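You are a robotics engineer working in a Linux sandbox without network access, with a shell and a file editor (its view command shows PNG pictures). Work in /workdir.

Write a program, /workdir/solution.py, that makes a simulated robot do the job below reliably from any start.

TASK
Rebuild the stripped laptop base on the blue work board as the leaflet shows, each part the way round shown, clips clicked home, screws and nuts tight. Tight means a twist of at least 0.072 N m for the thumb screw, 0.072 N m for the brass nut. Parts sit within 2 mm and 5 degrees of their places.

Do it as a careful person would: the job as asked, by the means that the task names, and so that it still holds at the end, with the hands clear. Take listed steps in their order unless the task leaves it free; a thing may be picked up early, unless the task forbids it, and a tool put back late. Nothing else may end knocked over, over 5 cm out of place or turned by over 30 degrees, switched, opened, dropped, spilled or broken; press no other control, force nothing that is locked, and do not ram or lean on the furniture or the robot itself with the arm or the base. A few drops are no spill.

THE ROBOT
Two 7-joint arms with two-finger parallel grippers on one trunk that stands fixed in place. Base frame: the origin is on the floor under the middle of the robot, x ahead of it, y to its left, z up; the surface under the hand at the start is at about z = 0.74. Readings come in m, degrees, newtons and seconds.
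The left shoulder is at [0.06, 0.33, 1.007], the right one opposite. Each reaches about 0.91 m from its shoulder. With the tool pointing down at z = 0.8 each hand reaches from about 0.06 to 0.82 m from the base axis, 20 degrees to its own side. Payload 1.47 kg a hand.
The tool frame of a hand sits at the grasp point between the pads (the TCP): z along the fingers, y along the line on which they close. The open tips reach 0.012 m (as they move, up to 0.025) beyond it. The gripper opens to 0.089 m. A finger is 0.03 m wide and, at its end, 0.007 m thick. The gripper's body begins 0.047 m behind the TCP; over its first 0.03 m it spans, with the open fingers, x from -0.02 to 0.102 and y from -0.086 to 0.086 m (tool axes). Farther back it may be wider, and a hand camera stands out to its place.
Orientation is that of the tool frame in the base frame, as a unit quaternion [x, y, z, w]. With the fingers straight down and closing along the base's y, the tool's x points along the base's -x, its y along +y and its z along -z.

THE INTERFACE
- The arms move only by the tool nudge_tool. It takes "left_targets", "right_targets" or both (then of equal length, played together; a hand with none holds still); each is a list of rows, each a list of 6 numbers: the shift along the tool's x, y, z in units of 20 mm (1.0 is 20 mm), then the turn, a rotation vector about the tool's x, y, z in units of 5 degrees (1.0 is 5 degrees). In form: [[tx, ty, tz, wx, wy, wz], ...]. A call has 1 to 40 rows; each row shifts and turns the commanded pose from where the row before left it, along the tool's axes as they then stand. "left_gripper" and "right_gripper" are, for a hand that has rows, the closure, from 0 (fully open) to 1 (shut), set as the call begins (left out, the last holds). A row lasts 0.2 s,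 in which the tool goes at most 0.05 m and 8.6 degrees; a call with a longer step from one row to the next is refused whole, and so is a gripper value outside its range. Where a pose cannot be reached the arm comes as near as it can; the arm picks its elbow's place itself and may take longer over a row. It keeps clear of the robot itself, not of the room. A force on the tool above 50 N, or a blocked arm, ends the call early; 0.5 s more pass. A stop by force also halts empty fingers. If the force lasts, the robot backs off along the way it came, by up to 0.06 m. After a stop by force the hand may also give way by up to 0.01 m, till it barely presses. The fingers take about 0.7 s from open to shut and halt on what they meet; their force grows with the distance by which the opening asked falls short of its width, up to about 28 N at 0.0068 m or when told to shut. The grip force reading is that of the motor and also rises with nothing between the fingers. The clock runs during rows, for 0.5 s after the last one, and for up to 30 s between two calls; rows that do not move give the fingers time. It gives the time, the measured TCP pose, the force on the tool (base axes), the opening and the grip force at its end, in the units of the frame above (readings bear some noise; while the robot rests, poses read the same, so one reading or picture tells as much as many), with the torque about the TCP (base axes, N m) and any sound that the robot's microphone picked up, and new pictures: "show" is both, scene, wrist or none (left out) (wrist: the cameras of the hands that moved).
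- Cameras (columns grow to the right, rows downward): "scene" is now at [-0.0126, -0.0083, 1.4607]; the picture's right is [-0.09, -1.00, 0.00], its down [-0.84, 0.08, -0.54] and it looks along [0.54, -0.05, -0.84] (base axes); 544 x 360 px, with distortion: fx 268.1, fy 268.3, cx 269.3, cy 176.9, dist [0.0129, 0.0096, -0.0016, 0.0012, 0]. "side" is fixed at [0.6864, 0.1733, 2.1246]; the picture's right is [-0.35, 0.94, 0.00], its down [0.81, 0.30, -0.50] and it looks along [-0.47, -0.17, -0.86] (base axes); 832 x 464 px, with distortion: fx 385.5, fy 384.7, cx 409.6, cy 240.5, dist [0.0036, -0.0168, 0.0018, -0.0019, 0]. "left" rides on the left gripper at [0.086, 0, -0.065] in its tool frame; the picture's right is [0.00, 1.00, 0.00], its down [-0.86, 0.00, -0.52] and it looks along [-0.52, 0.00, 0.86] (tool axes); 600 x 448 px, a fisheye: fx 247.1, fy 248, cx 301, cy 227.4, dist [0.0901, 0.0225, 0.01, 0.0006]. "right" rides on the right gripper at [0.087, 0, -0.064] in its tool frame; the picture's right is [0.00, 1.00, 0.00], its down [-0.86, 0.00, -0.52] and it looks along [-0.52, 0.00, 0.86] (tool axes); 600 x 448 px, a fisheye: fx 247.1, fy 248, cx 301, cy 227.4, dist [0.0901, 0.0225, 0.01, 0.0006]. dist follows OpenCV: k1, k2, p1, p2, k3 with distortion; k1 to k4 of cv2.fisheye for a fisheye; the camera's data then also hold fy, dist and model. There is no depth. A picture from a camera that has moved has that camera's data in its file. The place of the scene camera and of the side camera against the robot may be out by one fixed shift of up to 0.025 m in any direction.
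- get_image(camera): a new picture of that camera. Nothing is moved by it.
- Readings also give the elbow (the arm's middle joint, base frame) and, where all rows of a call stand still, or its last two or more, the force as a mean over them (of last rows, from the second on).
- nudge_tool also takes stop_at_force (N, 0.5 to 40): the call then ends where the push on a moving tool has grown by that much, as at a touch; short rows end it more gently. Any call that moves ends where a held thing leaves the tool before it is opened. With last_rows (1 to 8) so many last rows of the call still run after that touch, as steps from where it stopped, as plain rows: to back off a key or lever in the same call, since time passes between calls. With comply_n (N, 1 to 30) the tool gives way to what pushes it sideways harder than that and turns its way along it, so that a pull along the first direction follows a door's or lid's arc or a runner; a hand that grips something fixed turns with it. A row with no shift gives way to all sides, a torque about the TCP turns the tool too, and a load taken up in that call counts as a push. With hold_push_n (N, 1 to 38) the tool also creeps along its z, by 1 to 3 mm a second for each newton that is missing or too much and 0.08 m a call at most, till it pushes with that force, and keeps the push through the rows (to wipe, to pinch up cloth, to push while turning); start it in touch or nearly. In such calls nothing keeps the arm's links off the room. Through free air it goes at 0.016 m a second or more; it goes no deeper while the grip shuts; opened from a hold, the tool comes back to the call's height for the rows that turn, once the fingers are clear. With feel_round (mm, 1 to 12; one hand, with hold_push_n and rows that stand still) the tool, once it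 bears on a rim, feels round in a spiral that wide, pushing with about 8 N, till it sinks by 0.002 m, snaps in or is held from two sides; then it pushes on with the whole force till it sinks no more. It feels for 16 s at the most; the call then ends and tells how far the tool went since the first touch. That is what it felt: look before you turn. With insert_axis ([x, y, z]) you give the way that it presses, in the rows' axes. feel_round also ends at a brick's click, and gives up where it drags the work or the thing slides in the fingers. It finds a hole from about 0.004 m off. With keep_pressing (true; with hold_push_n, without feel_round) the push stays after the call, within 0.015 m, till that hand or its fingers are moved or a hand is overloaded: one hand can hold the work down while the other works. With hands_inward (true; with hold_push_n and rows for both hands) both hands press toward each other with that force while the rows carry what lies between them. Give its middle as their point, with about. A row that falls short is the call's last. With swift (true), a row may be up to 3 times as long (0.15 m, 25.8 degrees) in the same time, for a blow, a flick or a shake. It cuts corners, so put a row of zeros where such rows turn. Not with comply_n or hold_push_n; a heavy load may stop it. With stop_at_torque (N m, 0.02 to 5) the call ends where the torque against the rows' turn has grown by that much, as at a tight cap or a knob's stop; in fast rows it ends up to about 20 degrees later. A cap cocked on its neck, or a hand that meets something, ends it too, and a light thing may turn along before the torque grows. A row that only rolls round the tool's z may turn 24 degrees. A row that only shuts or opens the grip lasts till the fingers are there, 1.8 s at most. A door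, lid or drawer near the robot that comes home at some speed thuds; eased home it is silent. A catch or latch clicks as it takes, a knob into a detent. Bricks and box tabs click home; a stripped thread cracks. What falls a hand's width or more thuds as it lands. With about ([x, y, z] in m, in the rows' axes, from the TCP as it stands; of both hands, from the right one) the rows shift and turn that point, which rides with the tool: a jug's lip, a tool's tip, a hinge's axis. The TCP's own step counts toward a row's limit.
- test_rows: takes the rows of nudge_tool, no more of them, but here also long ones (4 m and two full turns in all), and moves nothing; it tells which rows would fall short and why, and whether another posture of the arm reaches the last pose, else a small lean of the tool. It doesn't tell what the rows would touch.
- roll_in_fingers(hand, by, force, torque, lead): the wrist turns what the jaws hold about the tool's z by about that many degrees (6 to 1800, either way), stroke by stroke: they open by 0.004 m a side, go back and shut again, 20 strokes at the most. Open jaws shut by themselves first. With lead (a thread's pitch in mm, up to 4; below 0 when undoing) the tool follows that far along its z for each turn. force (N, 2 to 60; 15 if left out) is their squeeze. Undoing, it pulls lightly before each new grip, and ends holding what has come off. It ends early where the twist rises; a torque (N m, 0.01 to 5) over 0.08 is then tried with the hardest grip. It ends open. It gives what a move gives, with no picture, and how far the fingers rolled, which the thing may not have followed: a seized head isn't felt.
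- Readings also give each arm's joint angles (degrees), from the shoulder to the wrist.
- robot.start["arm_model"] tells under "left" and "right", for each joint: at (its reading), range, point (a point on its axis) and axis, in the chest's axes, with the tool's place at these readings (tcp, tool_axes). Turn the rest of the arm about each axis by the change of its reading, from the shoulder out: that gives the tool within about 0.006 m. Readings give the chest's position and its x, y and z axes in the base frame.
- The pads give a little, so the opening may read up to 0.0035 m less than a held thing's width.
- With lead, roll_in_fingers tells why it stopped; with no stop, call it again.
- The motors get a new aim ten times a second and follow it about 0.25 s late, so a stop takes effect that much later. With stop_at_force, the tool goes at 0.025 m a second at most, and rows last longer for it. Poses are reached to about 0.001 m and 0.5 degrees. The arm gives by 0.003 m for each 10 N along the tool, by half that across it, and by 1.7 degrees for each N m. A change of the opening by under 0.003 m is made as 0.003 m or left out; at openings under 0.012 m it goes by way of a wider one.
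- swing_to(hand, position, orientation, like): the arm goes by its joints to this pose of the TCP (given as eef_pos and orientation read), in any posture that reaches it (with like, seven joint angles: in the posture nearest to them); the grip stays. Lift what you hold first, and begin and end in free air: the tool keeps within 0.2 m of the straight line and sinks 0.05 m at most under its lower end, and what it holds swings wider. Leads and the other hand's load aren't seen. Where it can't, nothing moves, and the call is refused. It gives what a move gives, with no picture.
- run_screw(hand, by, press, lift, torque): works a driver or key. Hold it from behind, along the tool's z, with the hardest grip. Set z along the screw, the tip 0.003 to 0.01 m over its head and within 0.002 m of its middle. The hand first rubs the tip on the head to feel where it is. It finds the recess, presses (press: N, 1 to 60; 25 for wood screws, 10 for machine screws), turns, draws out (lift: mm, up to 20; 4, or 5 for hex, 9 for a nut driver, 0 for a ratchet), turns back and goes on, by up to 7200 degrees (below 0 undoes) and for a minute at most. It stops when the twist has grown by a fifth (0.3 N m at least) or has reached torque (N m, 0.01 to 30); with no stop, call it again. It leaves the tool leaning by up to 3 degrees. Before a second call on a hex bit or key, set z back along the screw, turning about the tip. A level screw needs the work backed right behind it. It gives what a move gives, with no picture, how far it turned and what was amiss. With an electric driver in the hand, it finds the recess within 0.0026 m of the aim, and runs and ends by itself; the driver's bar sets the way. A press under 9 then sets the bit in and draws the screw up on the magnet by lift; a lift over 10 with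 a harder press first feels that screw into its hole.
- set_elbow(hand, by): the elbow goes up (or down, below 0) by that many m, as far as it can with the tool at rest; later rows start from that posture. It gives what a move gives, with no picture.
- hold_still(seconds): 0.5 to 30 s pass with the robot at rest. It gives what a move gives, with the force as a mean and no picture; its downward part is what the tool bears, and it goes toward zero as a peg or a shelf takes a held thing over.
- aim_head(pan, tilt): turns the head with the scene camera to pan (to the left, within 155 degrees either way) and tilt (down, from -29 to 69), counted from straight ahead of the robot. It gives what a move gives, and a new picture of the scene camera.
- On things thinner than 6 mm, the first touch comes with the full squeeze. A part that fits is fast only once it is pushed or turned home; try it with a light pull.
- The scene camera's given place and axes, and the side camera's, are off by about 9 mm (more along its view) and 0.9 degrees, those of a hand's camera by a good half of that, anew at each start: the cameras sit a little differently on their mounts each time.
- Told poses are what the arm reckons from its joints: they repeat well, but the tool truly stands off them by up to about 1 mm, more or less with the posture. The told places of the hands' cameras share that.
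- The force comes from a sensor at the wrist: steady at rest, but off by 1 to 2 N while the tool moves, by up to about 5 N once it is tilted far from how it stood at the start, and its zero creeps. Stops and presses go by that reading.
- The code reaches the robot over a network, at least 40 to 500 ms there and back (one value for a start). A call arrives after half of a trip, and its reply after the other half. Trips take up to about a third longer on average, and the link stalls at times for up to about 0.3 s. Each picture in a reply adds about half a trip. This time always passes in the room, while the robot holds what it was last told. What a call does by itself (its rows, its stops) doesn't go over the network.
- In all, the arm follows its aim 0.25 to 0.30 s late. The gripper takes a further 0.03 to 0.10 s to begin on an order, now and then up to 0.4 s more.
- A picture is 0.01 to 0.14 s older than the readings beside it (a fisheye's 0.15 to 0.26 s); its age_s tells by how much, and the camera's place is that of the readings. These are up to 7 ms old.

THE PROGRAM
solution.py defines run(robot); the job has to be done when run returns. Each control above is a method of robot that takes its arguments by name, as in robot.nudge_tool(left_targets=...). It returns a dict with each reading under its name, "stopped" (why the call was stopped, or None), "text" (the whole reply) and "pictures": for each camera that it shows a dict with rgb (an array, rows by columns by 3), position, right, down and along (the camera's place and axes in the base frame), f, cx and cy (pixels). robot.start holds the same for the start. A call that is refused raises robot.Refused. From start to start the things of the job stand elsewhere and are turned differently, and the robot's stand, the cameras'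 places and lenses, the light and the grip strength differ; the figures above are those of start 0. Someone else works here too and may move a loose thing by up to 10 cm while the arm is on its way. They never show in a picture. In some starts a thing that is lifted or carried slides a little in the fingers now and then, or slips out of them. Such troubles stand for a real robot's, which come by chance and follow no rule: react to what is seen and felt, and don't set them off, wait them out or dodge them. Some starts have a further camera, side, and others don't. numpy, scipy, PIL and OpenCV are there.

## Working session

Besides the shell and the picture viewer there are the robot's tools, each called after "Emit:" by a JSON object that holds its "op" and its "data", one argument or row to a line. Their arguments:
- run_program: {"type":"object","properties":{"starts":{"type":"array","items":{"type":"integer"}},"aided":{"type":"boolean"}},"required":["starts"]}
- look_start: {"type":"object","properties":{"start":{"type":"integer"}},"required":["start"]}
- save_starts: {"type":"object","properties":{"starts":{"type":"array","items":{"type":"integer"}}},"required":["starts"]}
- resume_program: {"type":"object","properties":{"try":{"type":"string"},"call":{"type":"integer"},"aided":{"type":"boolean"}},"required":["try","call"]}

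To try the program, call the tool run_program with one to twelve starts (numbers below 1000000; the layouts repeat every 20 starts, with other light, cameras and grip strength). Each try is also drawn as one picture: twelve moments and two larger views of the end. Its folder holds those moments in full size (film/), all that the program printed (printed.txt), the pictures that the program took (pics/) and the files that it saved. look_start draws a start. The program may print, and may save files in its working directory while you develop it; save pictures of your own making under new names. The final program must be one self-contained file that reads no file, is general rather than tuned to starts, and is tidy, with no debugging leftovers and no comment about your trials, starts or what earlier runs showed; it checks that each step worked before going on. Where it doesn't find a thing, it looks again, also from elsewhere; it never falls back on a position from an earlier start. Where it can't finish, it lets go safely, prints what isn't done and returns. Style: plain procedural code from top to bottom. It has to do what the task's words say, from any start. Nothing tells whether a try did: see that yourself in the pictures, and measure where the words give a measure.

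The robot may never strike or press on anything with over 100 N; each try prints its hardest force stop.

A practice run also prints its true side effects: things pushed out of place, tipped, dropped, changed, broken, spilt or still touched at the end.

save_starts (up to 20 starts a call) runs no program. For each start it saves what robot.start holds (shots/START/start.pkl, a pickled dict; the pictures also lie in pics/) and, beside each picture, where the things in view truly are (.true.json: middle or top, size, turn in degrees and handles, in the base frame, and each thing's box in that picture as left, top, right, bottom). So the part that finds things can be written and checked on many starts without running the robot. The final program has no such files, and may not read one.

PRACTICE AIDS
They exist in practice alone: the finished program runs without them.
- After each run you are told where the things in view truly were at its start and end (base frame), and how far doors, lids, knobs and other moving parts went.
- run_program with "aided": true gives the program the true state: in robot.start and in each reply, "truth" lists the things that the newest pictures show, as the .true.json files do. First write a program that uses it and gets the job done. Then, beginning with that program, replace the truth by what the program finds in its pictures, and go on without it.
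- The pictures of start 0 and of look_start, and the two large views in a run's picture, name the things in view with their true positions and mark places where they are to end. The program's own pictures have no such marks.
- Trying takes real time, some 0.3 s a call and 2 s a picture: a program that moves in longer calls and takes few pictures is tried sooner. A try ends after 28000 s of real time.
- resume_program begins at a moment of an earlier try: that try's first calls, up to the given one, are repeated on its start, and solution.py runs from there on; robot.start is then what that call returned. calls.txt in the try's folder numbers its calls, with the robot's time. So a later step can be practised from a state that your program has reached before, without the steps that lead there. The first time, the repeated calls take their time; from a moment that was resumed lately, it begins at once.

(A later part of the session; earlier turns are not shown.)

```bash
cd /workdir/dev; cat p9_handle.py z_run.py
```

```text
# ---------------------------------------------------------------- taking things

def look_at(hand, thing):
    return account_for([look(hand)], thing)[0]


def above(hand, thing, tool):
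    """A pose with the camera close over a thing, and the wrist turned as for the given pose of the tool."""
    point = middle_of(thing["name"], thing["pose"]) if thing["name"] != "heat sink" else carry(thing["pose"], [40, -22, 0])
    height = max(corners_of(SHAPES[thing["name"]], thing["pose"])[:, 2].max(), level_of_board() + 15) + 42
    pose = shift(*point[:2], height) @ turn("z", yaw_of(tool @ DOWN)) @ DOWN
    return clear_of_things(within_reach(hand, pose @ shift(-70, 0, 0)), FULL_GAP, 10)


def look_round(hand, thing):
    """Pictures of a small thing from all sides."""
    views, wrists = [], (35, 130, 230, 325)
    for wrist in wrists if present_wrist_angle(hand) < 180 else wrists[::-1]:
        pose = upright(hand, middle_of(thing["name"], thing["pose"]) + [0, 0, 48], wrist)
        travel(hand, clear_of_things(within_reach(hand, pose), FULL_GAP, 12), height=62)
        views.append(look_at(hand, thing))
    return views


def credible(sighting):
    """Whether a close look shows a thing well enough; among the many shapes inside the base that takes more."""
    x, y, _ = carry(inverse(world["base"]["pose"]), middle_of(sighting["name"], sighting["pose"]))
    return sighting["rating"] > (1.6 if abs(x) < 105 and abs(y) < 150 else 0.6)


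def approach(thing, seat):
    """Looks closely at a thing till a hand stands right over it, ready to take it. Returns the plan, or None."""
    name, plan = thing["name"], plan_grasp(thing, seat, HANDS)
    if plan is None:
        return None
    hand, views, moves, restarted = plan["hand"], [], 0, False
    park(other_hand(hand))
    while True:
        if not views:
            travel(hand, above(hand, thing, plan["tool"]), FULL_GAP)
            views.append(look_at(hand, thing))
        sighting = examine(thing, views)
        unsure = sighting["rating"] < 3.5 or tilt_of(sighting["pose"]) > 30
        if name in ("jack", "nut") and len(views) == 1 and credible(sighting) and unsure:
            thing["pose"] = sighting["pose"]
            views += look_round(hand, thing)
            sighting = examine(thing, views)
        if moves and not restarted and agreement_with(name, sighting["pose"], views[-1]) < 0.25:
            note("moved?", agreement_with(name, sighting["pose"], views[-1]))
            views, moves, restarted = [], 0, True
            continue
        if not credible(sighting):
            return None
        thing.update(sighting)
        plan = plan_grasp(thing, seat, [hand])
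        if plan is None:
            return None
        ready = clear_of_things(plan["tool"] @ shift(0, 0, -22), plan["gap"] + 25, 4)
        note("plan", plan["hand"], plan["purpose"], plan["held"], plan["gap"], plan["cost"], agreement_with(name, sighting["pose"], views[-1]))
        if not (moves and close(ready, tool_pose(hand), 8, 12)):
            travel(hand, ready, min(plan["gap"] + 25, FULL_GAP), height=62)
            moves += 1
            if moves < 4:
                views.append(look_at(hand, thing))
                continue
        move({hand: [ready @ shift(0, 0, 3)]}, {hand: plan["gap"]}, stride=4, rest=1)
        return plan


def holds(plan):
    return max(plan["width"] - 3, 0.8) < gap_of(plan["hand"]) < plan["width"] + 2


def seen_in_hand(thing, grip, view):
    """The pose in the tool's frame at which a view shows a held thing, and how well it agrees."""
    view = {**view, "blockers": view["blockers"][:1]}
    pose, agreement = fit(SHAPES[thing["name"]], view["tool"] @ grip, [view], [2, 0.5, 1.5, 1, 3, 1], (6, 3, 2, 1.5), view["tool"])
    return inverse(view["tool"]) @ pose, agreement


def surface_of(thing, grip, view):
    """Points on a held thing, in its own frame, and the tones that a view shows there."""
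    pose = view["tool"] @ grip
    rows, columns, _, distances = covered(SHAPES[thing["name"]], pose, view, 2, view["blockers"][:1])
    points = carry(view["pose"], world["rays"][view["camera"]][rows, columns] * distances[:, None])
    return carry(inverse(pose), points), view["tones"][rows, columns]


def unlikeness(surface, grip, view):
    """How little a view shows a held thing's surface where a grip puts it: from 0, just alike, to 1, unrelated."""
    points = carry(view["tool"] @ grip, surface[0])
    seen = in_sight(view, points)
    if seen.sum() < 0.3 * len(seen) + 5:
        return 1.0
    now, before = sample(view["tones"], project(view, points[seen])[None])[0], surface[1][seen]
    return 1 - float(unit((now - now.mean(0)).ravel()) @ unit((before - before.mean(0)).ravel()))


def take(thing, plan):
    """Closes the hand on a thing, and notes how the thing sits in it. Tells whether it holds.

    The heat sink's pipe is low, so the fingertips first feel for the plate beside it."""
    hand, beyond = plan["hand"], 4 * (thing["name"] == "heat sink")
    short = advance(hand, plan["tool"] @ shift(0, 0, beyond), 4, 4) - beyond
    if beyond and short < 3.5:
        note("felt plate", short)
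        plan["tool"], short = plan["tool"] @ shift(0, 0, -short), 0
    note("down", short, (inverse(plan["tool"]) @ tool_pose(hand))[:3, 3], gap_of(hand), reading(hand, "force"))
    if short < 2:
        for squeeze in (2, 8) if thing["name"] in LIGHTLY_HELD else (8,):
            set_gap(hand, max(plan["width"] - squeeze, 0))
        error = inverse(tool_pose(hand)) @ plan["tool"]
        note("shut", error, gap_of(hand), reading(hand, "force"), reading(hand, "grasp_force"))
        if holds(plan):
            view = look(hand)
            plan["grip"] = shift(error[0, 3], 0, error[2, 3]) @ turn("y", rotation_of(error)[1]) @ inverse(plan["held"])
            plan["seen"] = seen_in_hand(thing, plan["grip"], view)[0]
            plan["surface"] = surface_of(thing, plan["seen"], view)
            note("in hand", (plan["seen"] - plan["grip"])[:3, 3], rotation_of(plan["seen"] @ inverse(plan["grip"])))
            thing.update(pose=plan["pose"], guessed=False)
            world["snapped"] = False
            return True
        set_gap(hand, plan["gap"])
    world["failed"].append((plan["tool"], plan["gap"]))
    thing["misses"] += 0.5 if thing["rating"] > 3 else 1
    withdraw(hand, 30)
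    return False


def still_held(thing, plan):
    """Notes where a held thing now is, or about where it has fallen. Tells whether it is still in the hand."""
    thing["pose"] = tool_pose(plan["hand"]) @ plan["grip"]
    if not holds(plan):
        note("LOST", thing["name"], thing["pose"], gap_of(plan["hand"]))
        corners = corners_of(SHAPES[thing["name"]], thing["pose"])
        thing["pose"][2, 3] -= (corners[:, 2] - heights_under(corners, all_but(thing))).min()
    return holds(plan)


def bring(thing, plan, pose):
    """Carries a held thing to a pose of the tool, or lets it go if it is fast. Tells whether it is still in the hand."""
    hand = plan["hand"]
    if move({hand: [aim_of(hand) @ shift(0, 0, -12)]}, stride=4, stop_at_force=12)["stopped"] and holds(plan):
        note("FAST", reading(hand, "force"))
        thing.update(misses=thing["misses"] + 1, fast=True)
        release(plan)
        return False
    if still_held(thing, plan):
        depth = tool_pose(hand)[2, 3] - corners_of(SHAPES[thing["name"]], thing["pose"])[:, 2].min()
        travel(hand, pose, height=40 + max(depth, 25), stride=30)
    return still_held(thing, plan)


def release(plan):
    set_gap(plan["hand"], min(plan["width"] + 4.5, FULL_GAP))
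    withdraw(plan["hand"], 24, 2)


def lay_down(thing, plan, seat):
    """Lays a held thing on a free part of the board."""
    name, hand = thing["name"], plan["hand"]
    place = free_place(thing, hand, seat)
    lying = laid_flat(name, upright(hand, place, 100 if present_wrist_angle(hand) < 180 else 260) @ plan["grip"])
    lying = shift(*(place - middle_of(name, lying))[:2], place[2] - corners_of(SHAPES[name], lying)[:, 2].min()) @ lying
    pose = lying @ inverse(plan["grip"])
    if bring(thing, plan, shift(0, 0, 14) @ pose):
        advance(hand, pose, 4, 3)
        note("laid", (tool_pose(hand) - pose)[:3, 3], reading(hand, "force"))
        thing["pose"] = lying
        release(plan)


def hand_over(thing, plan, seat):
    """Turns a held thing's top toward the other hand, which takes it from there. Returns that hand's plan, or None."""
    name, giver, taker = thing["name"], plan["hand"], other_hand(plan["hand"])
    inverted = plan["grip"][2, 2] > 0.5
    beside = min((on_board(-30, y, 72) for y in (235, -235)), key=lambda point: abs(point[1]))
    place, yaw, lean, across = ([430, 0, level_of_board() + 190], 90, 90, [1, 0, 0]) if inverted else (beside, -90, -35, [0, 0, -1])
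    if not bring(thing, plan, shift(*place) @ turn("z", yaw * side_of(giver)) @ DOWN @ turn("y", lean)):
        return None
    held = frame([0, 0, 0], [0, 0, -1], plan["grip"][:3, :3].T @ across)
    corners = corners_of(SHAPES[name][:1], inverse(held))
    width, views = np.ptp(corners[:, 1]), []
    held = held @ shift(0, 0, corners[:, 2].min() + TAKEN - tip_length(width - 1))
    for x, z in ((-45, -30), (0, -22)):
        travel(taker, thing["pose"] @ held @ shift(x, 0, z), min(width + 33, FULL_GAP))
        views.append(look(taker))
        thing["pose"], agreement = fit(SHAPES[name], thing["pose"], views, [3, 3, 3, 1, 1, 0.01], (9, 5, 3, 1.5), thing["pose"],
                                       [(fingers(gap_of(giver), 0.6), tool_pose(giver))])
        note("offered", (inverse(tool_pose(giver)) @ thing["pose"] - plan["grip"])[:3, 3], agreement, inverse(thing["pose"] @ held) @ tool_pose(taker))
    direct = name in THREADED and best_turn(name, taker, seat, held, 315)[0] < 25
    taking = {"hand": taker, "pose": thing["pose"], "held": held, "tool": thing["pose"] @ held, "width": width, "gap": width + 8,
              "purpose": "put" if direct else "move"}
    move({taker: [taking["tool"] @ shift(0, 0, -15)]}, {taker: taking["gap"]}, stride=4, rest=1)
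    if agreement > 0.25 and take(thing, taking):
        set_gap(giver, min(plan["width"] + 10, FULL_GAP))
        aside = shift(*-10 * thing["pose"][:3, 2]) @ aim_of(giver)
        move({giver: [aside, aside @ shift(0, 0, -50)]}, stride=15)
        park(giver)
        unwind(taker)
        thing["upended"] = False
        return taking
    park(taker)
    lay_down(thing, plan, seat)
    return None


# ---------------------------------------------------------------- fitting parts

def refit_host(step, views, extra=()):
    """Fits the base or the mainboard to views from near a seat, and lets all that is fitted follow."""
    host = host_of(step)
    blockers = [(SHAPES[t["name"]], t["pose"]) for t in built() if t is not host and t is not world["base"]]
    pose, agreement = fit(SHAPES[host["name"]], host["pose"], views, [2, 2, 0.6, 0.15, 0.15, 0.6], (6, 3, 2, 1.5), blockers=blockers + list(extra))
    note("host", host["name"], (pose @ shift(*step[2]))[:3, 3] - seat_of(step)[:3, 3], rotation_of(inverse(host["pose"]) @ pose), agreement)
    if agreement > 0.3:
        change = pose @ inverse(host["pose"])
        for thing in built():
            thing["pose"] = change @ thing["pose"]


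def follow_slip(thing, plan, view, afresh):
    """Corrects the grip for any slide since the thing was taken; afresh, it goes by this view alone."""
    unmoved = unlikeness(plan["surface"], plan["seen"], view)
    if unmoved > 0.08:
        slides = [seen_in_hand(thing, shift(x, 0, z) @ plan["seen"], view)[0] for x, z in ((0, 0), (0, 3), (0, 6), (0, 9), (5, 0), (-5, 0))]
        seen = min(slides, key=lambda slide: unlikeness(plan["surface"], slide, view))
        note("slip", unmoved, unlikeness(plan["surface"], seen, view), (seen - plan["seen"])[:3, 3], rotation_of(seen @ inverse(plan["seen"])))
        if unlikeness(plan["surface"], seen, view) < 0.6 * unmoved:
            plan.update(grip=seen @ inverse(plan["seen"]) @ plan["grip"], seen=seen)
    if afresh:
        seen, agreement = seen_in_hand(thing, plan["seen"], view)
        note("afresh", (seen - plan["grip"])[:3, 3], rotation_of(seen @ inverse(plan["grip"])), agreement)
        if agreement > 0.3:
            plan["grip"] = seen


def start_thread(hand):
    """Turns a screw or nut that stands on its thread by most of a turn. Tells whether it then holds against a light pull."""
    start = aim_of(hand)
    down = pushed(hand, start, 2.5)
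    play({hand: [start] + [down @ turn("z", angle) for angle in np.arange(0, present_wrist_angle(hand) - 40, 15)]}, stop_at_torque=0.15)
    note("turned", inverse(start) @ tool_pose(hand), reading(hand, "force"), reading(hand, "moment"))
    end = shift(*(start - down)[:3, 3]) @ aim_of(hand)
    move({hand: [end @ shift(0, 0, -2.5)]}, stride=2.5, rest=2)
    pull = -reading(hand, "force")[2]
    note("pulled", inverse(start) @ tool_pose(hand), reading(hand, "force"))
    move({hand: [end]})
    return pull > 1.2


def put(thing, step, plan):
    """Brings a held part on to its seat and lets it go there. Tells whether it did."""
    name, hand = thing["name"], plan["hand"]
    entry, force, landing = ENTRIES[name]
    wrist = 315 if name in THREADED else present_wrist_angle(hand)
    turned = turn("z", best_turn(name, hand, seat_of(step), inverse(plan["grip"]), wrist)[1])

    def goal(height):
        return shift(0, 0, height) @ seat_of(step) @ turned @ inverse(plan["grip"])

    def offset():
        return inverse(seat_of(step) @ turned) @ tool_pose(hand) @ plan["grip"]

    for attempt in range(2):
        if not bring(thing, plan, within_reach(hand, goal(entry + 32) @ shift(-55, 0, 0))):
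            return False
        views = [look(hand)]
        move({hand: [goal(entry + 32), goal(entry + 7)]}, stride=30, rest=2)
        if not still_held(thing, plan):
            return False
        views.append(look(hand))
        follow_slip(thing, plan, views[-1], attempt > 0 or name == "mainboard")
        for view in views:
            view["blockers"].append((SHAPES[name], view["tool"] @ plan["grip"]))
        refit_host(step, views)
        move({hand: [goal(entry + 3), goal(-4)]}, stride=1.5, stop_at_force=force)
        note("touch", offset(), reading(hand, "force"), reading(hand, "moment"), gap_of(hand))
        if offset()[2, 3] > landing and holds(plan) and name not in LIGHTLY_HELD:
            stay(hand, 3, hold_push_n=force + 1, feel_round=2.5)
            note("felt", offset(), reading(hand, "force"))
            stay(hand, 3, hold_push_n=1)
            note("eased", offset(), reading(hand, "force"))
        landed = offset()[2, 3] <= landing or world["snapped"]
        thing["fast"] = name in THREADED and landed and holds(plan) and start_thread(hand)
        if not holds(plan) or landed and (name != "nut" or thing["fast"]):
            release(plan)
            thing["pose"] = seat_of(step) @ turned
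            return True
    thing["upended"] = name == "nut" and landed
    lay_down(thing, plan, seat_of(step))
    return False


def seated(thing, step, height=None):
    """Whether a part lies in its seat, or so near that pressing or screwing brings it home."""
    name, error = thing["name"], inverse(seat_of(step)) @ thing["pose"]
    twist = 0 if name in ROUND else wrap(yaw_of(error), 180 if name in TURNS else 360)
    height = height or (4.5 if name in THREADED else 3.5 if name in PRESSES else 2)
    return (math.hypot(*error[:2, 3]) <= (2 if name in CLIPPED else 1.6) and -3 < error[2, 3] <= height
            and abs(twist) <= 3.5 and tilt_of(error) <= 7)


def inspect(thing, step, hand):
    """Looks from two sides at a part under the hand, and notes its pose. Tells whether the pictures show it clearly."""
    name, views = thing["name"], [look_at(hand, thing)]
    travel(hand, above(hand, thing, upright(hand, thing["pose"][:3, 3], easy_wrist(hand))), FULL_GAP, height=62)
    views.append(look_at(hand, thing))
    refit_host(step, views, [(SHAPES[name], thing["pose"])])
    sighting = rated(name, thing["pose"], views, [2, 2, 2, 2, 2, 3], (8, 4, 2, 1.5))
    note("CHECK", name, inverse(seat_of(step)) @ sighting["pose"], sighting["agreement"], sighting["rating"], true_place(name, sighting["pose"]))
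    if sighting["agreement"] < 0.3 or sighting["rating"] < 1:
        return False
    thing["pose"] = sighting["pose"]
    return True


def over_seat(step, hand, bearing, gap, height):
    """The pose with the fingertips at a height over a seat and closing along a bearing, the easier way round."""
    poses = [seat_of(step) @ shift(0, 0, height + tip_length(gap)) @ turn("z", bearing + 90 + flip) @ DOWN for flip in (0, 180)]
    return min(poses, key=lambda pose: effort(hand, pose))


def press(step, hand, stages):
    """Presses a part down with the fingertips, harder at each stage of force and stride, till it snaps in."""
    bearing, gap, top = PRESSES[step[0]]
    pose = over_seat(step, hand, bearing, gap, top)
    start = pushed(hand, pose, -4)
    travel(hand, start @ shift(0, 0, -6), gap, 3, 62)
    for force, stride in stages:
        if not world["snapped"]:
            move({hand: [start, pushed(hand, pose, 36)]}, stride=stride, stop_at_force=force)
            note("pressed", force, (tool_pose(hand) - pose)[:3, 3], reading(hand, "force"))
    withdraw(hand, 24, 2)


def run_down(hand, point, strokes):
    """Turns a screw or nut between the fingertips by long strokes of the wrist, till it resists. Returns how far."""
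    turned = 0
    for _ in range(strokes):
        roll(hand, point, 310, 19)
        reply = roll(hand, point, 50, 10, stop_at_torque=0.1)
        note("stroke", present_wrist_angle(hand), tool_pose(hand)[:3, 3] - point, gap_of(hand), reading(hand, "force"), reading(hand, "moment"))
        turned += 310 - present_wrist_angle(hand)
        if reply["stopped"] or gap_of(hand) < 10.6:
            break
    return turned


def set_round_head(step, hand):
    """Sets the fingertips round a screw or nut, as low as they can turn over the things beside it. Returns the tool's point."""
    seat = seat_of(step)
    swept = carry(seat, [(*point, 0) for radius in (12, 18, 24) for point in arc(0, 0, radius, 0, 355, 72)])
    point = np.r_[seat[:2, 3], max(heights_under(swept, built()).max(), seat[2, 3] + 4) + tip_length(12)]
    travel(hand, upright(hand, point + [0, 0, 18], easy_wrist(hand)), 19, 3, 62)
    touched = move({hand: [upright(hand, point - [0, 0, 2], easy_wrist(hand))]}, stride=2, stop_at_force=3)["stopped"]
    note("set", touched, tool_pose(hand)[2, 3] - point[2], point[2] - seat[2, 3] - tip_length(12), reading(hand, "force"), reading(hand, "joint angles"))
    point[2] = max(tool_pose(hand)[2, 3] + 0.8, point[2] + 0.2) if touched else point[2] + 1
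    return point


def tighten(step, hand):
    """Turns a screw or nut till it is tight, and tries that once more from another side. Tells whether it is.

    If it resists too soon, the fingertips may have caught on something beside it, and they go a little higher."""
    point, turned, stops, doubts = set_round_head(step, hand), 0, 0, 2
    for wrist in (200, 150) * 5:
        if not stops:
            turned += run_down(hand, point, 8 if turned < 700 else 2)
        roll(hand, point, wrist, 19)
        text = ask("roll_in_fingers", hand=hand, by=120, force=25, torque=0.12, lead=0.05)["text"]
        note("rolled", turned, tool_pose(hand)[:3, 3] - point, gap_of(hand), reading(hand, "force"), reading(hand, "joint angles"))
        rolled = re.search(r"fingers rolled: (-?[\d.]+)", text)
        stops = (2 if stops and float(rolled[1]) < 30 else 1) if rolled and "twist" in text else 0
        if stops and turned < 700 and doubts:
            point[2], stops, doubts = point[2] + 0.4, 0, doubts - 1
        if stops == 2:
            break
    move({hand: [upright(hand, point + [0, 0, 20], present_wrist_angle(hand))]}, {hand: 19}, stride=8, rest=2)
    return stops == 2


def secure(thing, step, hand):
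    """Looks whether a part is in its seat, and presses or screws it home. Tells whether it is home."""
    name, fast = thing["name"], thing.pop("fast", False)
    if not (fast and name in THREADED or inspect(thing, step, hand) and seated(thing, step)):
        return False
    if name in THREADED:
        return tighten(step, hand)
    if name in CLIPPED:
        if not world["snapped"]:
            press(step, hand, ((26, 3), (38, 2), (40, 4)))
        thing["loose_in_seat"] = not (world["snapped"] or fast and seated(thing, step, 1))
    elif name in PRESSES and not seated(thing, step, 1):
        press(step, hand, ((8, 2),))
        thing["loose_in_seat"] = not (inspect(thing, step, hand) and seated(thing, step, 1.6))
    return not thing.get("loose_in_seat")


def in_seat(thing, step):
    """Whether a part that is found at its seat needs no more than pressing or screwing home."""
    loose = thing.pop("loose_in_seat", False)
    thing["fast"] = thing.get("fast") and math.dist(thing["pose"][:2, 3], seat_of(step)[:2, 3]) < 5
    return thing["fast"] or seated(thing, step) and not loose


def next_part(step, leads):
    """The loose part for a step: the nearest to its seat, unless that has often been missed. None if there is none.

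    While fewer parts of the kind are known than are needed, it takes up one of the leads."""
    def loose():
        return [thing for thing in world["things"] if thing["name"] == step[0] and not thing.get("fitted")]

    needed = sum(later[0] == step[0] for later in STEPS[STEPS.index(step):])
    if sum(thing["misses"] < 3 for thing in loose()) < needed:
        world["things"] += [{**lead, "guessed": True} for lead in itertools.islice(leads, 1)]
    return min(loose(), key=lambda thing: math.dist(thing["pose"][:2, 3], seat_of(step)[:2, 3]) + 1000 * (thing["misses"] // 3), default=None)


def move_part(thing, step, plan):
    """Takes a part, and puts it on its seat or where it is better had. Returns the hand that seated it, or None."""
    if not take(thing, plan):
        return None
    if plan["purpose"] == "hand over":
        plan = hand_over(thing, plan, seat_of(step))
    if plan and plan["purpose"] == "move":
        lay_down(thing, plan, seat_of(step))
    elif plan and put(thing, step, plan):
        return plan["hand"]
    return None


def do_step(step):
    """Finds a part and fits it, beginning anew from wherever it lies if something goes wrong. Tells whether it did."""
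    name, world["snapped"] = step[0], False
    leads = look_for(name, seat_of(step)[:3, 3])
    for _ in range(16):
        thing = next_part(step, leads)
        if thing is None:
            return False
        plan = approach(thing, seat_of(step))
        if plan is None:
            world["things"] = all_but(thing)
            if not thing.get("guessed"):
                leads = look_for(name, middle_of(name, thing["pose"]))
            continue
        hand = plan["hand"] if in_seat(thing, step) else move_part(thing, step, plan)
        if hand and secure(thing, step, hand):
            thing["fitted"] = True
            return True
    return False


def run(robot):
    world.update(robot=robot, readings=dict(robot.start), mounts={}, rays={}, aims={}, failed=[], snapped=False)
    steps = list(STEPS)
    if take_stock():
        while steps and do_step(steps[0]):
            steps.pop(0)
    if "board" in world:
        for hand in HANDS:
            park(hand)
    print("Not done: " + ", ".join(step[0] for step in steps) if steps else "All parts are fitted.")
```

```bash
cd /workdir/dev; cat p5_look.py p6_calib.py
```

```text
# ---------------------------------------------------------------- looking for things

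def lines_of_sight(view):
    """The direction in which each pixel looks, in the camera's axes."""
    angles = np.radians(np.arange(0, 88 if view["model"] == "fisheye" else 60, 0.25))
    ahead = np.c_[np.sin(angles), 0 * angles, np.cos(angles)]
    radii = (project({**view, "pose": np.eye(4)}, ahead)[:, 0] - view["cx"]) / view["f"]
    rows, columns = np.indices(view["picture"].shape[:2])
    x, y = (columns - view["cx"]) / view["f"], (rows - view["cy"]) / view["fy"]
    radius = np.hypot(x, y) + 1e-9
    angle = np.interp(radius, radii, angles)
    return np.dstack([x / radius * np.sin(angle), y / radius * np.sin(angle), np.cos(angle)]).astype(np.float32)


def colour_density(tones, colours):
    table = COLOUR_TABLE[colours]
    return density(tones, table[..., :3], table[..., 3:])


def ground_density(tones):
    """How usual each pixel's tones are for bare board or table, going by the pixels round it."""
    coarse = cv2.medianBlur(np.clip(tones[::4, ::4] * 64 + 128.5, 0, 255).astype(np.uint8), 13)
    coarse = (coarse.astype(np.float32) - 128) / 64
    grounds = [COLOUR_NAMES.index(c) for c in ("board", "table")]
    likes = [np.clip(2.5 * likeness(coarse, c) - 0.5, 0, 1).astype(np.float32) for c in grounds]
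    total = np.ones(tones.shape[:2], np.float32)
    for ground, like in zip(grounds, likes):
        weight = cv2.GaussianBlur(like, (0, 0), 1.5)
        local = cv2.GaussianBlur(coarse * like[..., None], (0, 0), 1.5) / (weight[..., None] + 1e-6)
        local, weight, other = (cv2.resize(image, tones.shape[1::-1]) for image in (local, weight, 1 - np.maximum(*likes)))
        lit = density(tones, local, np.float32([0.08, 0.05, 0.03]))
        shaded = density(tones, local - np.float32([0.2, 0, 0]), np.float32([0.16, 0.06, 0.03]))
        total += np.minimum(4 * weight, 1) * (0.7 * lit + 0.2 * shaded) + 0.4 * other * colour_density(tones, ground)
    return total


def make_view(camera, picture):
    view = {key: picture[key] for key in ("f", "fy", "cx", "cy", "dist", "model")}
    view.update(camera=camera, pose=shift(*1000 * np.array(picture["position"])), blockers=[], picture=picture["rgb"].astype(np.float32))
    view["pose"][:3, :3] = np.array([picture["right"], picture["down"], picture["along"]]).T
    view["tones"] = tones_of(view["picture"])
    if camera in HANDS:
        view["tool"] = tool_pose(camera)
        view["pose"] = view["tool"] @ world["mounts"].setdefault(camera, inverse(view["tool"]) @ view["pose"])
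        view["blockers"] = [(fingers(gap_of(camera), 0.6), view["tool"])]
    if camera not in world["rays"]:
        world["rays"][camera] = lines_of_sight(view)
    return view


def look(camera):
    return make_view(camera, ask("get_image", camera=camera)["pictures"][camera])


def level_of_board():
    return world["board"]["pose"][2, 3] - 3


def heights_under(points, things):
    """The top of the table, the board or whichever of these things stands under each point."""
    tops = np.full(len(points), level_of_board() - 8)
    eye = points.mean(0) + [0, 0, 1e5]
    for thing in [world["board"], *things]:
        back = inverse(thing["pose"])
        shares = cast(solids_of(thing), carry(back, eye), carry(back, points))[1]
        hit = np.isfinite(shares)
        tops[hit] = np.maximum(tops[hit], eye[2] + shares[hit] * (points[hit, 2] - eye[2]))
    return tops


def built():
    return [thing for thing in world["things"] if thing.get("fitted")]


def clearance(name, pose, margin=0):
    """How far a thing at this pose is over the ground, with its outline widened by a margin."""
    corners = corners_of(SHAPES[name], pose)
    outward = unit((corners - middle_of(name, pose)) * [1, 1, 0])
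    return (corners[:, 2] - heights_under(corners + margin * outward, built())).min()


def unrest(name, pose):
    """How far a thing at this pose would float over the ground, or be sunk into it."""
    return max(-clearance(name, pose, -2), clearance(name, pose, 2), 0)


def board_before(name, pose):
    """The board as a blocker, if a thing reaches down behind its edge."""
    low = name in SMALL and corners_of(SHAPES[name], pose)[:, 2].min() < level_of_board() - 4
    return [(SHAPES["board"], shift(0, 0, -0.5) @ world["board"]["pose"])] if low else []


def covered(solids, pose, view, step=1, blockers=()):
    """The rows and columns of the pixels that a shape covers, with its colours and distances there."""
    height, width = view["tones"].shape[:2]
    pixels = project(view, corners_of(solids, pose))
    margin = 2 + 0.1 * np.ptp(pixels, axis=0).max()
    low = np.maximum(pixels.min(0) - margin, 0).astype(int) // step * step
    high = np.maximum(np.minimum(pixels.max(0) + margin, [width, height]).astype(int), low)
    rows, columns = (grid.ravel() for grid in np.mgrid[low[1]:high[1]:step, low[0]:high[0]:step])
    camera = inverse(pose) @ view["pose"]
    colours, distances = cast(solids, camera[:3, 3], carry(camera, world["rays"][view["camera"]][rows, columns]))
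    hit = np.isfinite(distances)
    for others, place in blockers:
        camera = inverse(place) @ view["pose"]
        hit &= distances < cast(others, camera[:3, 3], carry(camera, world["rays"][view["camera"]][rows, columns]))[1]
    return rows[hit], columns[hit], colours[hit], distances[hit]


def usual_of(view):
    """For each pixel, how well it is explained without a further thing; 0 where the view shows nothing of use."""
    if "usual" not in view:
        view["usual"] = ground_density(view["tones"])
        rays = world["rays"][view["camera"]][::4, ::4]
        seen = in_sight(view, carry(view["pose"], 400 * rays.reshape(-1, 3))).reshape(rays.shape[:2])
        view["usual"] *= cv2.resize(seen.astype(np.uint8), view["usual"].shape[::-1], interpolation=cv2.INTER_NEAREST)
    return view["usual"]


def explain(things, view, sure):
    """Marks known things in a view, so that they are not taken for others. The surer, the less may lie on them."""
    usual = usual_of(view)
    nearest, shown = np.full(usual.shape, np.inf), np.full(usual.shape, -1)
    for thing in things:
        rows, columns, colours, distances = covered(solids_of(thing), thing["pose"], view, 2)
        front = distances < nearest[rows, columns]
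        nearest[rows[front], columns[front]], shown[rows[front], columns[front]] = distances[front], colours[front]
    usual[(cv2.dilate(np.uint8(shown >= 0), np.ones((2, 2))) > 0) & (usual > 0)] = sure
    for colour in np.unique(shown[shown >= 0]):
        mask = (cv2.dilate(np.uint8(shown == colour), np.ones((5, 5))) > 0) & (usual > 0)
        usual[mask] = np.maximum(usual[mask], colour_density(view["tones"][mask], colour) + sure)


def evidence(view, rows, columns, colours):
    """How much better these pixels suit the given colours than what is expected there anyway."""
    usual = usual_of(view)[rows, columns]
    return np.clip(np.log((colour_density(view["tones"][rows, columns], colours) + 0.3) / (usual + 1e-3)), -3, 3) * (usual > 0)


def pixels_at(view, points):
    height, width = view["tones"].shape[:2]
    pixels = np.rint(project(view, points)).astype(int)
    return np.clip(pixels[..., 1], 0, height - 1), np.clip(pixels[..., 0], 0, width - 1)


def stencil(name, lie):
    """A lying thing seen from above: points with their colours and weights. Those round its rim weigh against it."""
    solids = SHAPES[name]
    corners = corners_of(solids, lie)
    lie = shift(*-middle_of(name, lie)[:2], -corners[:, 2].min()) @ lie
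    low, high = corners_of(solids, lie).min(0), corners_of(solids, lie).max(0)
    step = math.sqrt(np.prod(high[:2] - low[:2]) / {"heat sink": 500, "base": 400}.get(name, 40 + 1.2 * max(high - low)))
    x, y = np.meshgrid(*[np.arange(-2.5 * step, h - l + 3 * step, step) + l for l, h in zip(low[:2], high[:2])])
    floor, eye = np.c_[x.ravel(), y.ravel(), 0 * x.ravel()], np.array([0, 0, 5000.0])
    colours, shares = cast(solids, carry(inverse(lie), eye), carry(inverse(lie), floor))
    inside = np.isfinite(shares)
    away = cv2.distanceTransform((~inside).reshape(x.shape).astype(np.uint8), cv2.DIST_L2, 3).ravel()
    rim = (away > 1.5) & (away < 2.5) if step < 3 else (away > 0) & (away < 1.5)
    floor[:, 2] = np.where(inside, 5000 * (1 - shares), high[2] / 2)
    counts = np.bincount(colours[inside])
    weights = counts[colours[inside]] ** -0.4
    return {"lie": lie, "points": np.r_[floor[inside], floor[rim]], "size": np.sort(high[:2] - low[:2]),
            "colours": np.r_[colours[inside], np.full(rim.sum(), counts.argmax())],
            "weights": np.r_[weights / weights.sum(), np.full(rim.sum(), -1.4 / rim.sum())]}


def rate_places(pattern, places, view, level):
    """How well a stencil suits a view at each place, given as x, y and yaw."""
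    cos, sin = np.cos(np.radians(places[:, 2:])), np.sin(np.radians(places[:, 2:]))
    x, y, z = pattern["points"].T
    points = np.stack([places[:, :1] + cos * x - sin * y, places[:, 1:2] + sin * x + cos * y, level + z + 0 * cos], -1)
    marks = evidence(view, *pixels_at(view, points), pattern["colours"])
    return np.where(pattern["weights"] < 0, np.maximum(marks, 0), marks) @ pattern["weights"]


def view_costs(views, points):
    """For each view and point, a figure that is low where the point is seen from near and from above."""
    costs = []
    for view in views:
        lines = view["pose"][:3, 3] - points
        seen = usual_of(view)[pixels_at(view, points)] > 0
        for dx, dy in ((15, 15), (15, -15), (-15, 15), (-15, -15)):
            seen = seen * (1 - 0.2 * (usual_of(view)[pixels_at(view, points + [dx, dy, 0])] == 0))
        costs.append(np.sum(lines ** 2, 1) / np.maximum(lines[:, 2], 1) / (seen + 1e-6))
    return np.array(costs)


def best_apart(name, rated_places, size, count, variety):
    """The best-rated places, each a rating, a place and a view: up to variety of them, turned differently, at any one spot."""
    chosen = []
    for item in sorted(rated_places, key=lambda item: -item[0]):
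        near = [place for _, place, _ in chosen if math.dist(place[:2], item[1][:2]) < 5 + 0.55 * size]
        if len(chosen) < count and len(near) < variety and all(abs(wrap(place[2] - item[1][2], PERIODS.get(name, 360))) > 55 for place in near):
            chosen.append(item)
    return chosen


def candidates(name, views, centre, extent, level, count, variety=2):
    """The likeliest rough poses of a thing that lies at about this level, within an extent of the centre.

    For each way of lying it gives up to count poses, and up to variety of them at any one spot."""
    poses = []
    for lie in LIES.get(name, [np.eye(4)]):
        pattern = stencil(name, lie)
        step = min(max(2.5, pattern["size"][0] / 6), 6 if name == "heat sink" else 30)
        steps = np.array([step, step, min(30, math.degrees(2.2 * step / pattern["size"][1]))])
        x, y = np.meshgrid(*[np.arange(-e, e + step / 2, step) + c for c, e in zip(centre, extent)])
        points = np.c_[x.ravel(), y.ravel(), np.full(x.size, level + 5)]
        costs = view_costs(views, points)
        found, refined = [], []
        for number, view in enumerate(views):
            mine = points[(costs.argmin(0) == number) & (costs.min(0) < 1e4)]
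            spots = mine[:, None] + np.array([(u, v, 0) for u in (-1, 0, 1) for v in (-1, 0, 1)]) * step * 1.2
            marks = np.max([evidence(view, *pixels_at(view, spots), c) for c in set(pattern["colours"])], 0)
            mine = mine[np.mean(marks > -0.3, 1) > 0.4]
            places = np.array([(*point[:2], yaw) for point in mine for yaw in np.arange(0, 360, steps[2])]).reshape(-1, 3)
            if len(places):
                ratings = np.concatenate([rate_places(pattern, places[i:i + 2000], view, level) for i in range(0, len(places), 2000)])
                found += [(ratings[i], places[i], view) for i in np.argsort(-ratings)[:1000] if ratings[i] > -0.6]
        for rating, place, view in best_apart(name, found, pattern["size"][1], 3 * count + 3, variety + 1):
            for share in 0.5 ** np.arange(1, math.log2(step) + 1):
                trials = place + share * steps * (np.indices((5, 5, 3)).reshape(3, -1).T - [2, 2, 1])
                ratings = rate_places(pattern, trials, view, level)
                rating, place = ratings.max(), trials[ratings.argmax()]
            refined.append((rating, place, view))
        for _, place, _ in best_apart(name, refined, pattern["size"][1], count, variety):
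            poses.append(shift(*place[:2], level) @ turn("z", place[2]) @ pattern["lie"])
    return poses


def best_views(name, pose, views, count):
    costs = view_costs(views, middle_of(name, pose)[None])[:, 0]
    return [views[i] for i in np.argsort(costs)[:count] if costs[i] < 2.2 * costs.min()]


def suitability(name, pose, views):
    """How well the colours of the views suit a thing at this pose, less how far its main colour spills over its rim."""
    step = 3 if name in ("base", "mainboard", "battery") else 1
    marks, kinds, spills = [], [], []
    for view in views:
        rows, columns, colours, _ = covered(SHAPES[name], pose, view, step, board_before(name, pose))
        seen = usual_of(view)[rows, columns] > 0
        if seen.sum() > 15:
            mask = np.ones(view["usual"].shape, np.uint8)
            mask[rows, columns] = 0
            away = cv2.distanceTransform(mask, cv2.DIST_L2, 3)
            marks.append(evidence(view, rows[seen], columns[seen], colours[seen]))
            kinds.append(colours[seen])
            spills.append(evidence(view, *np.nonzero((away > 1.5 + step) & (away < 4 + step)), np.bincount(colours).argmax()))
    if not marks:
        return -3.0
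    kinds = np.concatenate(kinds)
    return float(np.average(np.concatenate(marks), weights=np.bincount(kinds)[kinds] ** -0.4) - np.maximum(np.concatenate(spills), 0).mean())


def brightness_round(pose, view, radii, angles, heights):
    """A view's brightness at points round a thing's axis; the angles count from the side toward the camera."""
    eye = carry(inverse(pose), view["pose"][:3, 3])
    angles = math.atan2(eye[1], eye[0]) + np.radians(angles)
    points = np.stack(np.broadcast_arrays(radii * np.cos(angles), radii * np.sin(angles), heights), -1)
    return sample(view["tones"], project(view, carry(pose, points)))[..., 0]


def ribbing(pose, view):
    """How clearly a view shows the ribs on the side of a screw's head, from 0 to 1."""
    grey = brightness_round(pose, view, 6.15, np.linspace(-48, 48, 25), np.linspace(3.2, 8.4, 8)[:, None])
    bends = grey[:, 2:-2] - (grey[:, :-4] + grey[:, 4:]) / 2
    return float(np.clip(np.median(np.abs(bends.mean(0))) / (0.03 + np.median(bends.std(0))) - 0.25, 0, 1))


def shows_collar(pose, views):
    """Whether the slanting views show a dark arc on top of a standing nut: its collar, which belongs underneath."""
    slanting = [view for view in views if unit(carry(inverse(pose), view["pose"][:3, 3]))[2] < 0.88]
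    profiles = [brightness_round(pose, view, np.arange(2.5, 6, 0.5)[:, None], np.arange(-50, 51, 5), 10).mean(1) for view in slanting]
    return bool(profiles) and np.mean([(grey[0] + grey[-1]) / 2 - grey[2:5].min() for grey in profiles]) > 0.11


def rated(name, pose, views, spreads, reaches):
    """Fits a thing to the views and rates the result."""
    pose, agreement = fit(SHAPES[name], pose, views, spreads, reaches, blockers=board_before(name, pose))
    rating = suitability(name, pose, views) + 4 * agreement
    if name in SMALL:
        rating -= 0.2 * np.clip(unrest(name, pose) - 1, 0, 6)
    if name == "screw":
        rating += 2.5 * max(ribbing(pose, view) for view in views) - 1
    return {"name": name, "pose": pose, "rating": rating, "agreement": agreement}


def sighting_of(name, pose, views):
    """Finds how high a thing lies on the first view's line of sight, and fits it from there."""
    eye = views[0]["pose"][:3, 3] - middle_of(name, pose)
    reach = max(3.5, 2.5 * views[0]["f"] / np.linalg.norm(eye))
    spreads = [3, 3, 3, 6, 6, 6] if len(views) > 1 else [3, 3, 1, 3, 3, 6]
    if name in SMALL:
        drop = level_of_board() - corners_of(SHAPES[name], pose)[:, 2].min()
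        lifts = [shift(*eye * rise / eye[2]) @ pose for rise in {round(rise) for rise in (drop, drop - 8, -clearance(name, pose, -2), 0)}]
        pose = max(lifts, key=lambda lifted: suitability(name, lifted, views) - 0.2 * min(unrest(name, lifted), 7))
        spreads[2] /= 3
    elif len(views) > 1:
        lifts = [shift(*eye * rise / eye[2]) @ pose for rise in (0, -8, -4, 4, 8, 14)]
        pose = max(lifts, key=lambda lifted: suitability(name, lifted, views[1:]))
    return rated(name, pose, views, spreads, (reach, reach, 2.5, 1.5))


def find(name, views, centre, extent, level, count=4, variety=2):
    """Sightings of a thing, the best first."""
    poses = candidates(name, views, centre, extent, level, count, variety)
    return sorted((sighting_of(name, pose, best_views(name, pose, views, 3)) for pose in poses), key=rating_of, reverse=True)


def rating_of(sighting):
    return sighting["rating"]


def agreement_with(name, pose, view):
    return fit(SHAPES[name], pose, [view], [0.3] * 6, (1.5,), blockers=board_before(name, pose))[1]


def laid_flat(name, pose):
    """The pose, turned about the thing's middle till the thing lies level."""
    up = pose[2, :3] * ([1, 1, 0] if name in ROUND and abs(pose[2, 2]) < 0.7 else np.abs(pose[2, :3]) == np.abs(pose[2, :3]).max())
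    axis, middle = np.cross(pose[:3, :3] @ unit(up), [0, 0, 1]), middle_of(name, pose)
    return shift(*middle) @ spin(unit(axis) * math.degrees(math.asin(np.linalg.norm(axis)))) @ shift(*-middle) @ pose


def examine(thing, views):
    """The best sighting of a thing at about its last known place, with all the poses that look alike tried out.

    The first view is from above; it alone tells which way a screw points."""
    name, known = thing["name"], thing["pose"]
    judges = views[:1] if name == "screw" else views
    poses = [known] + candidates(name, views[:1], middle_of(name, known)[:2], (14, 14), corners_of(SHAPES[name], known)[:, 2].min(), 2)
    best = max((sighting_of(name, pose, judges) for pose in poses), key=rating_of)
    centre = shift(*SHAPES[name][0]["middle"])
    start = shift(*middle_of(name, best["pose"])) if name in ROUND else best["pose"] @ centre
    others = [sighting_of(name, start @ change @ inverse(centre), judges) for change in LOOKALIKES.get(name, [turn("z", 180)])]
    best = max([best] + others, key=rating_of)
    if len(judges) < len(views):
        best = sighting_of(name, best["pose"], views)
    level = rated(name, laid_flat(name, best["pose"]), views, [2, 2, 2 if len(views) > 1 else 0.5, 0.1, 0.1, 4], (3, 2, 1.5))
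    note("examined", name, len(views), best["rating"], best["agreement"], best["pose"], "level", level["rating"], level["pose"], sorted([round(o["rating"], 1) for o in others])[-3:])
    if level["rating"] > best["rating"] - (1.5 if name == "cell" and unrest(name, level["pose"]) < 1 else 0.3):
        best = level
    if name == "nut" and abs(best["pose"][2, 2]) > 0.7:
        standing = best["pose"] @ UPENDED if best["pose"][2, 2] < 0 else best["pose"]
        best["pose"] = standing @ UPENDED if thing.get("upended") or shows_collar(standing, views) else standing
    if name in ROUND:
        best["pose"] = frame(best["pose"][:3, 3], best["pose"][:3, 2], known[:3, 0] + 0.01 * known[:3, 1])
    return best


# ---------------------------------------------------------------- calibrating the hand cameras

def remounted(view, mount):
    return {**view, "pose": view["tool"] @ mount}


def solve_mount(views, base):
    """How a hand's camera really sits, and where the base lies, from views of the base at several wrist angles."""
    solids, mount, spreads = SHAPES["base"], world["mounts"][views[0]["camera"]], np.array([8, 8, 8, 1, 1, 1, 20, 20, 0.05, 0.1, 0.1, 5])
    marks = np.array([(60, 0, 0), (-60, 0, 0), (0, -120, 0), (0, 60, 0)])

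    def changed(values):
        return mount @ shift(*values[:3]) @ spin(values[3:6]), base @ shift(*values[6:9]) @ spin(values[9:])

    def misses(values):
        trial, pose = changed(values)
        gaps = [carry(view["tool"] @ trial @ from_camera, marks) - carry(pose, marks) for view, from_camera in seen]
        return np.r_[np.ravel(gaps), values / spreads]

    def scene(values):
        trial, pose = changed(values)
        return [(solids, pose, remounted(view, trial), ()) for view in views]

    for _ in range(2):
        seen = []
        for view in (remounted(view, mount) for view in views):
            guesses = [base] + candidates("base", [view], base[:2, 3], (30, 30), base[2, 3] - 3, 1)
            pose, agreement = max((fit(solids, guess, [view], [8, 8, 8, 1.5, 1.5, 2], (16, 8, 4, 2, 1.5)) for guess in guesses), key=lambda f: f[1])
            if agreement > 0.45:
                seen.append((view, inverse(view["pose"]) @ pose))
        mount, base = changed(least_squares(misses, np.zeros(12), loss="soft_l1", f_scale=0.5).x)
    values, agreement = adjust(scene, [3, 3, 3, 1, 1, 1, 3, 3, 0.01, 0.05, 0.05, 1], (3, 2, 1.5), False)
    return (*changed(values), agreement * len(seen) / len(views))
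```

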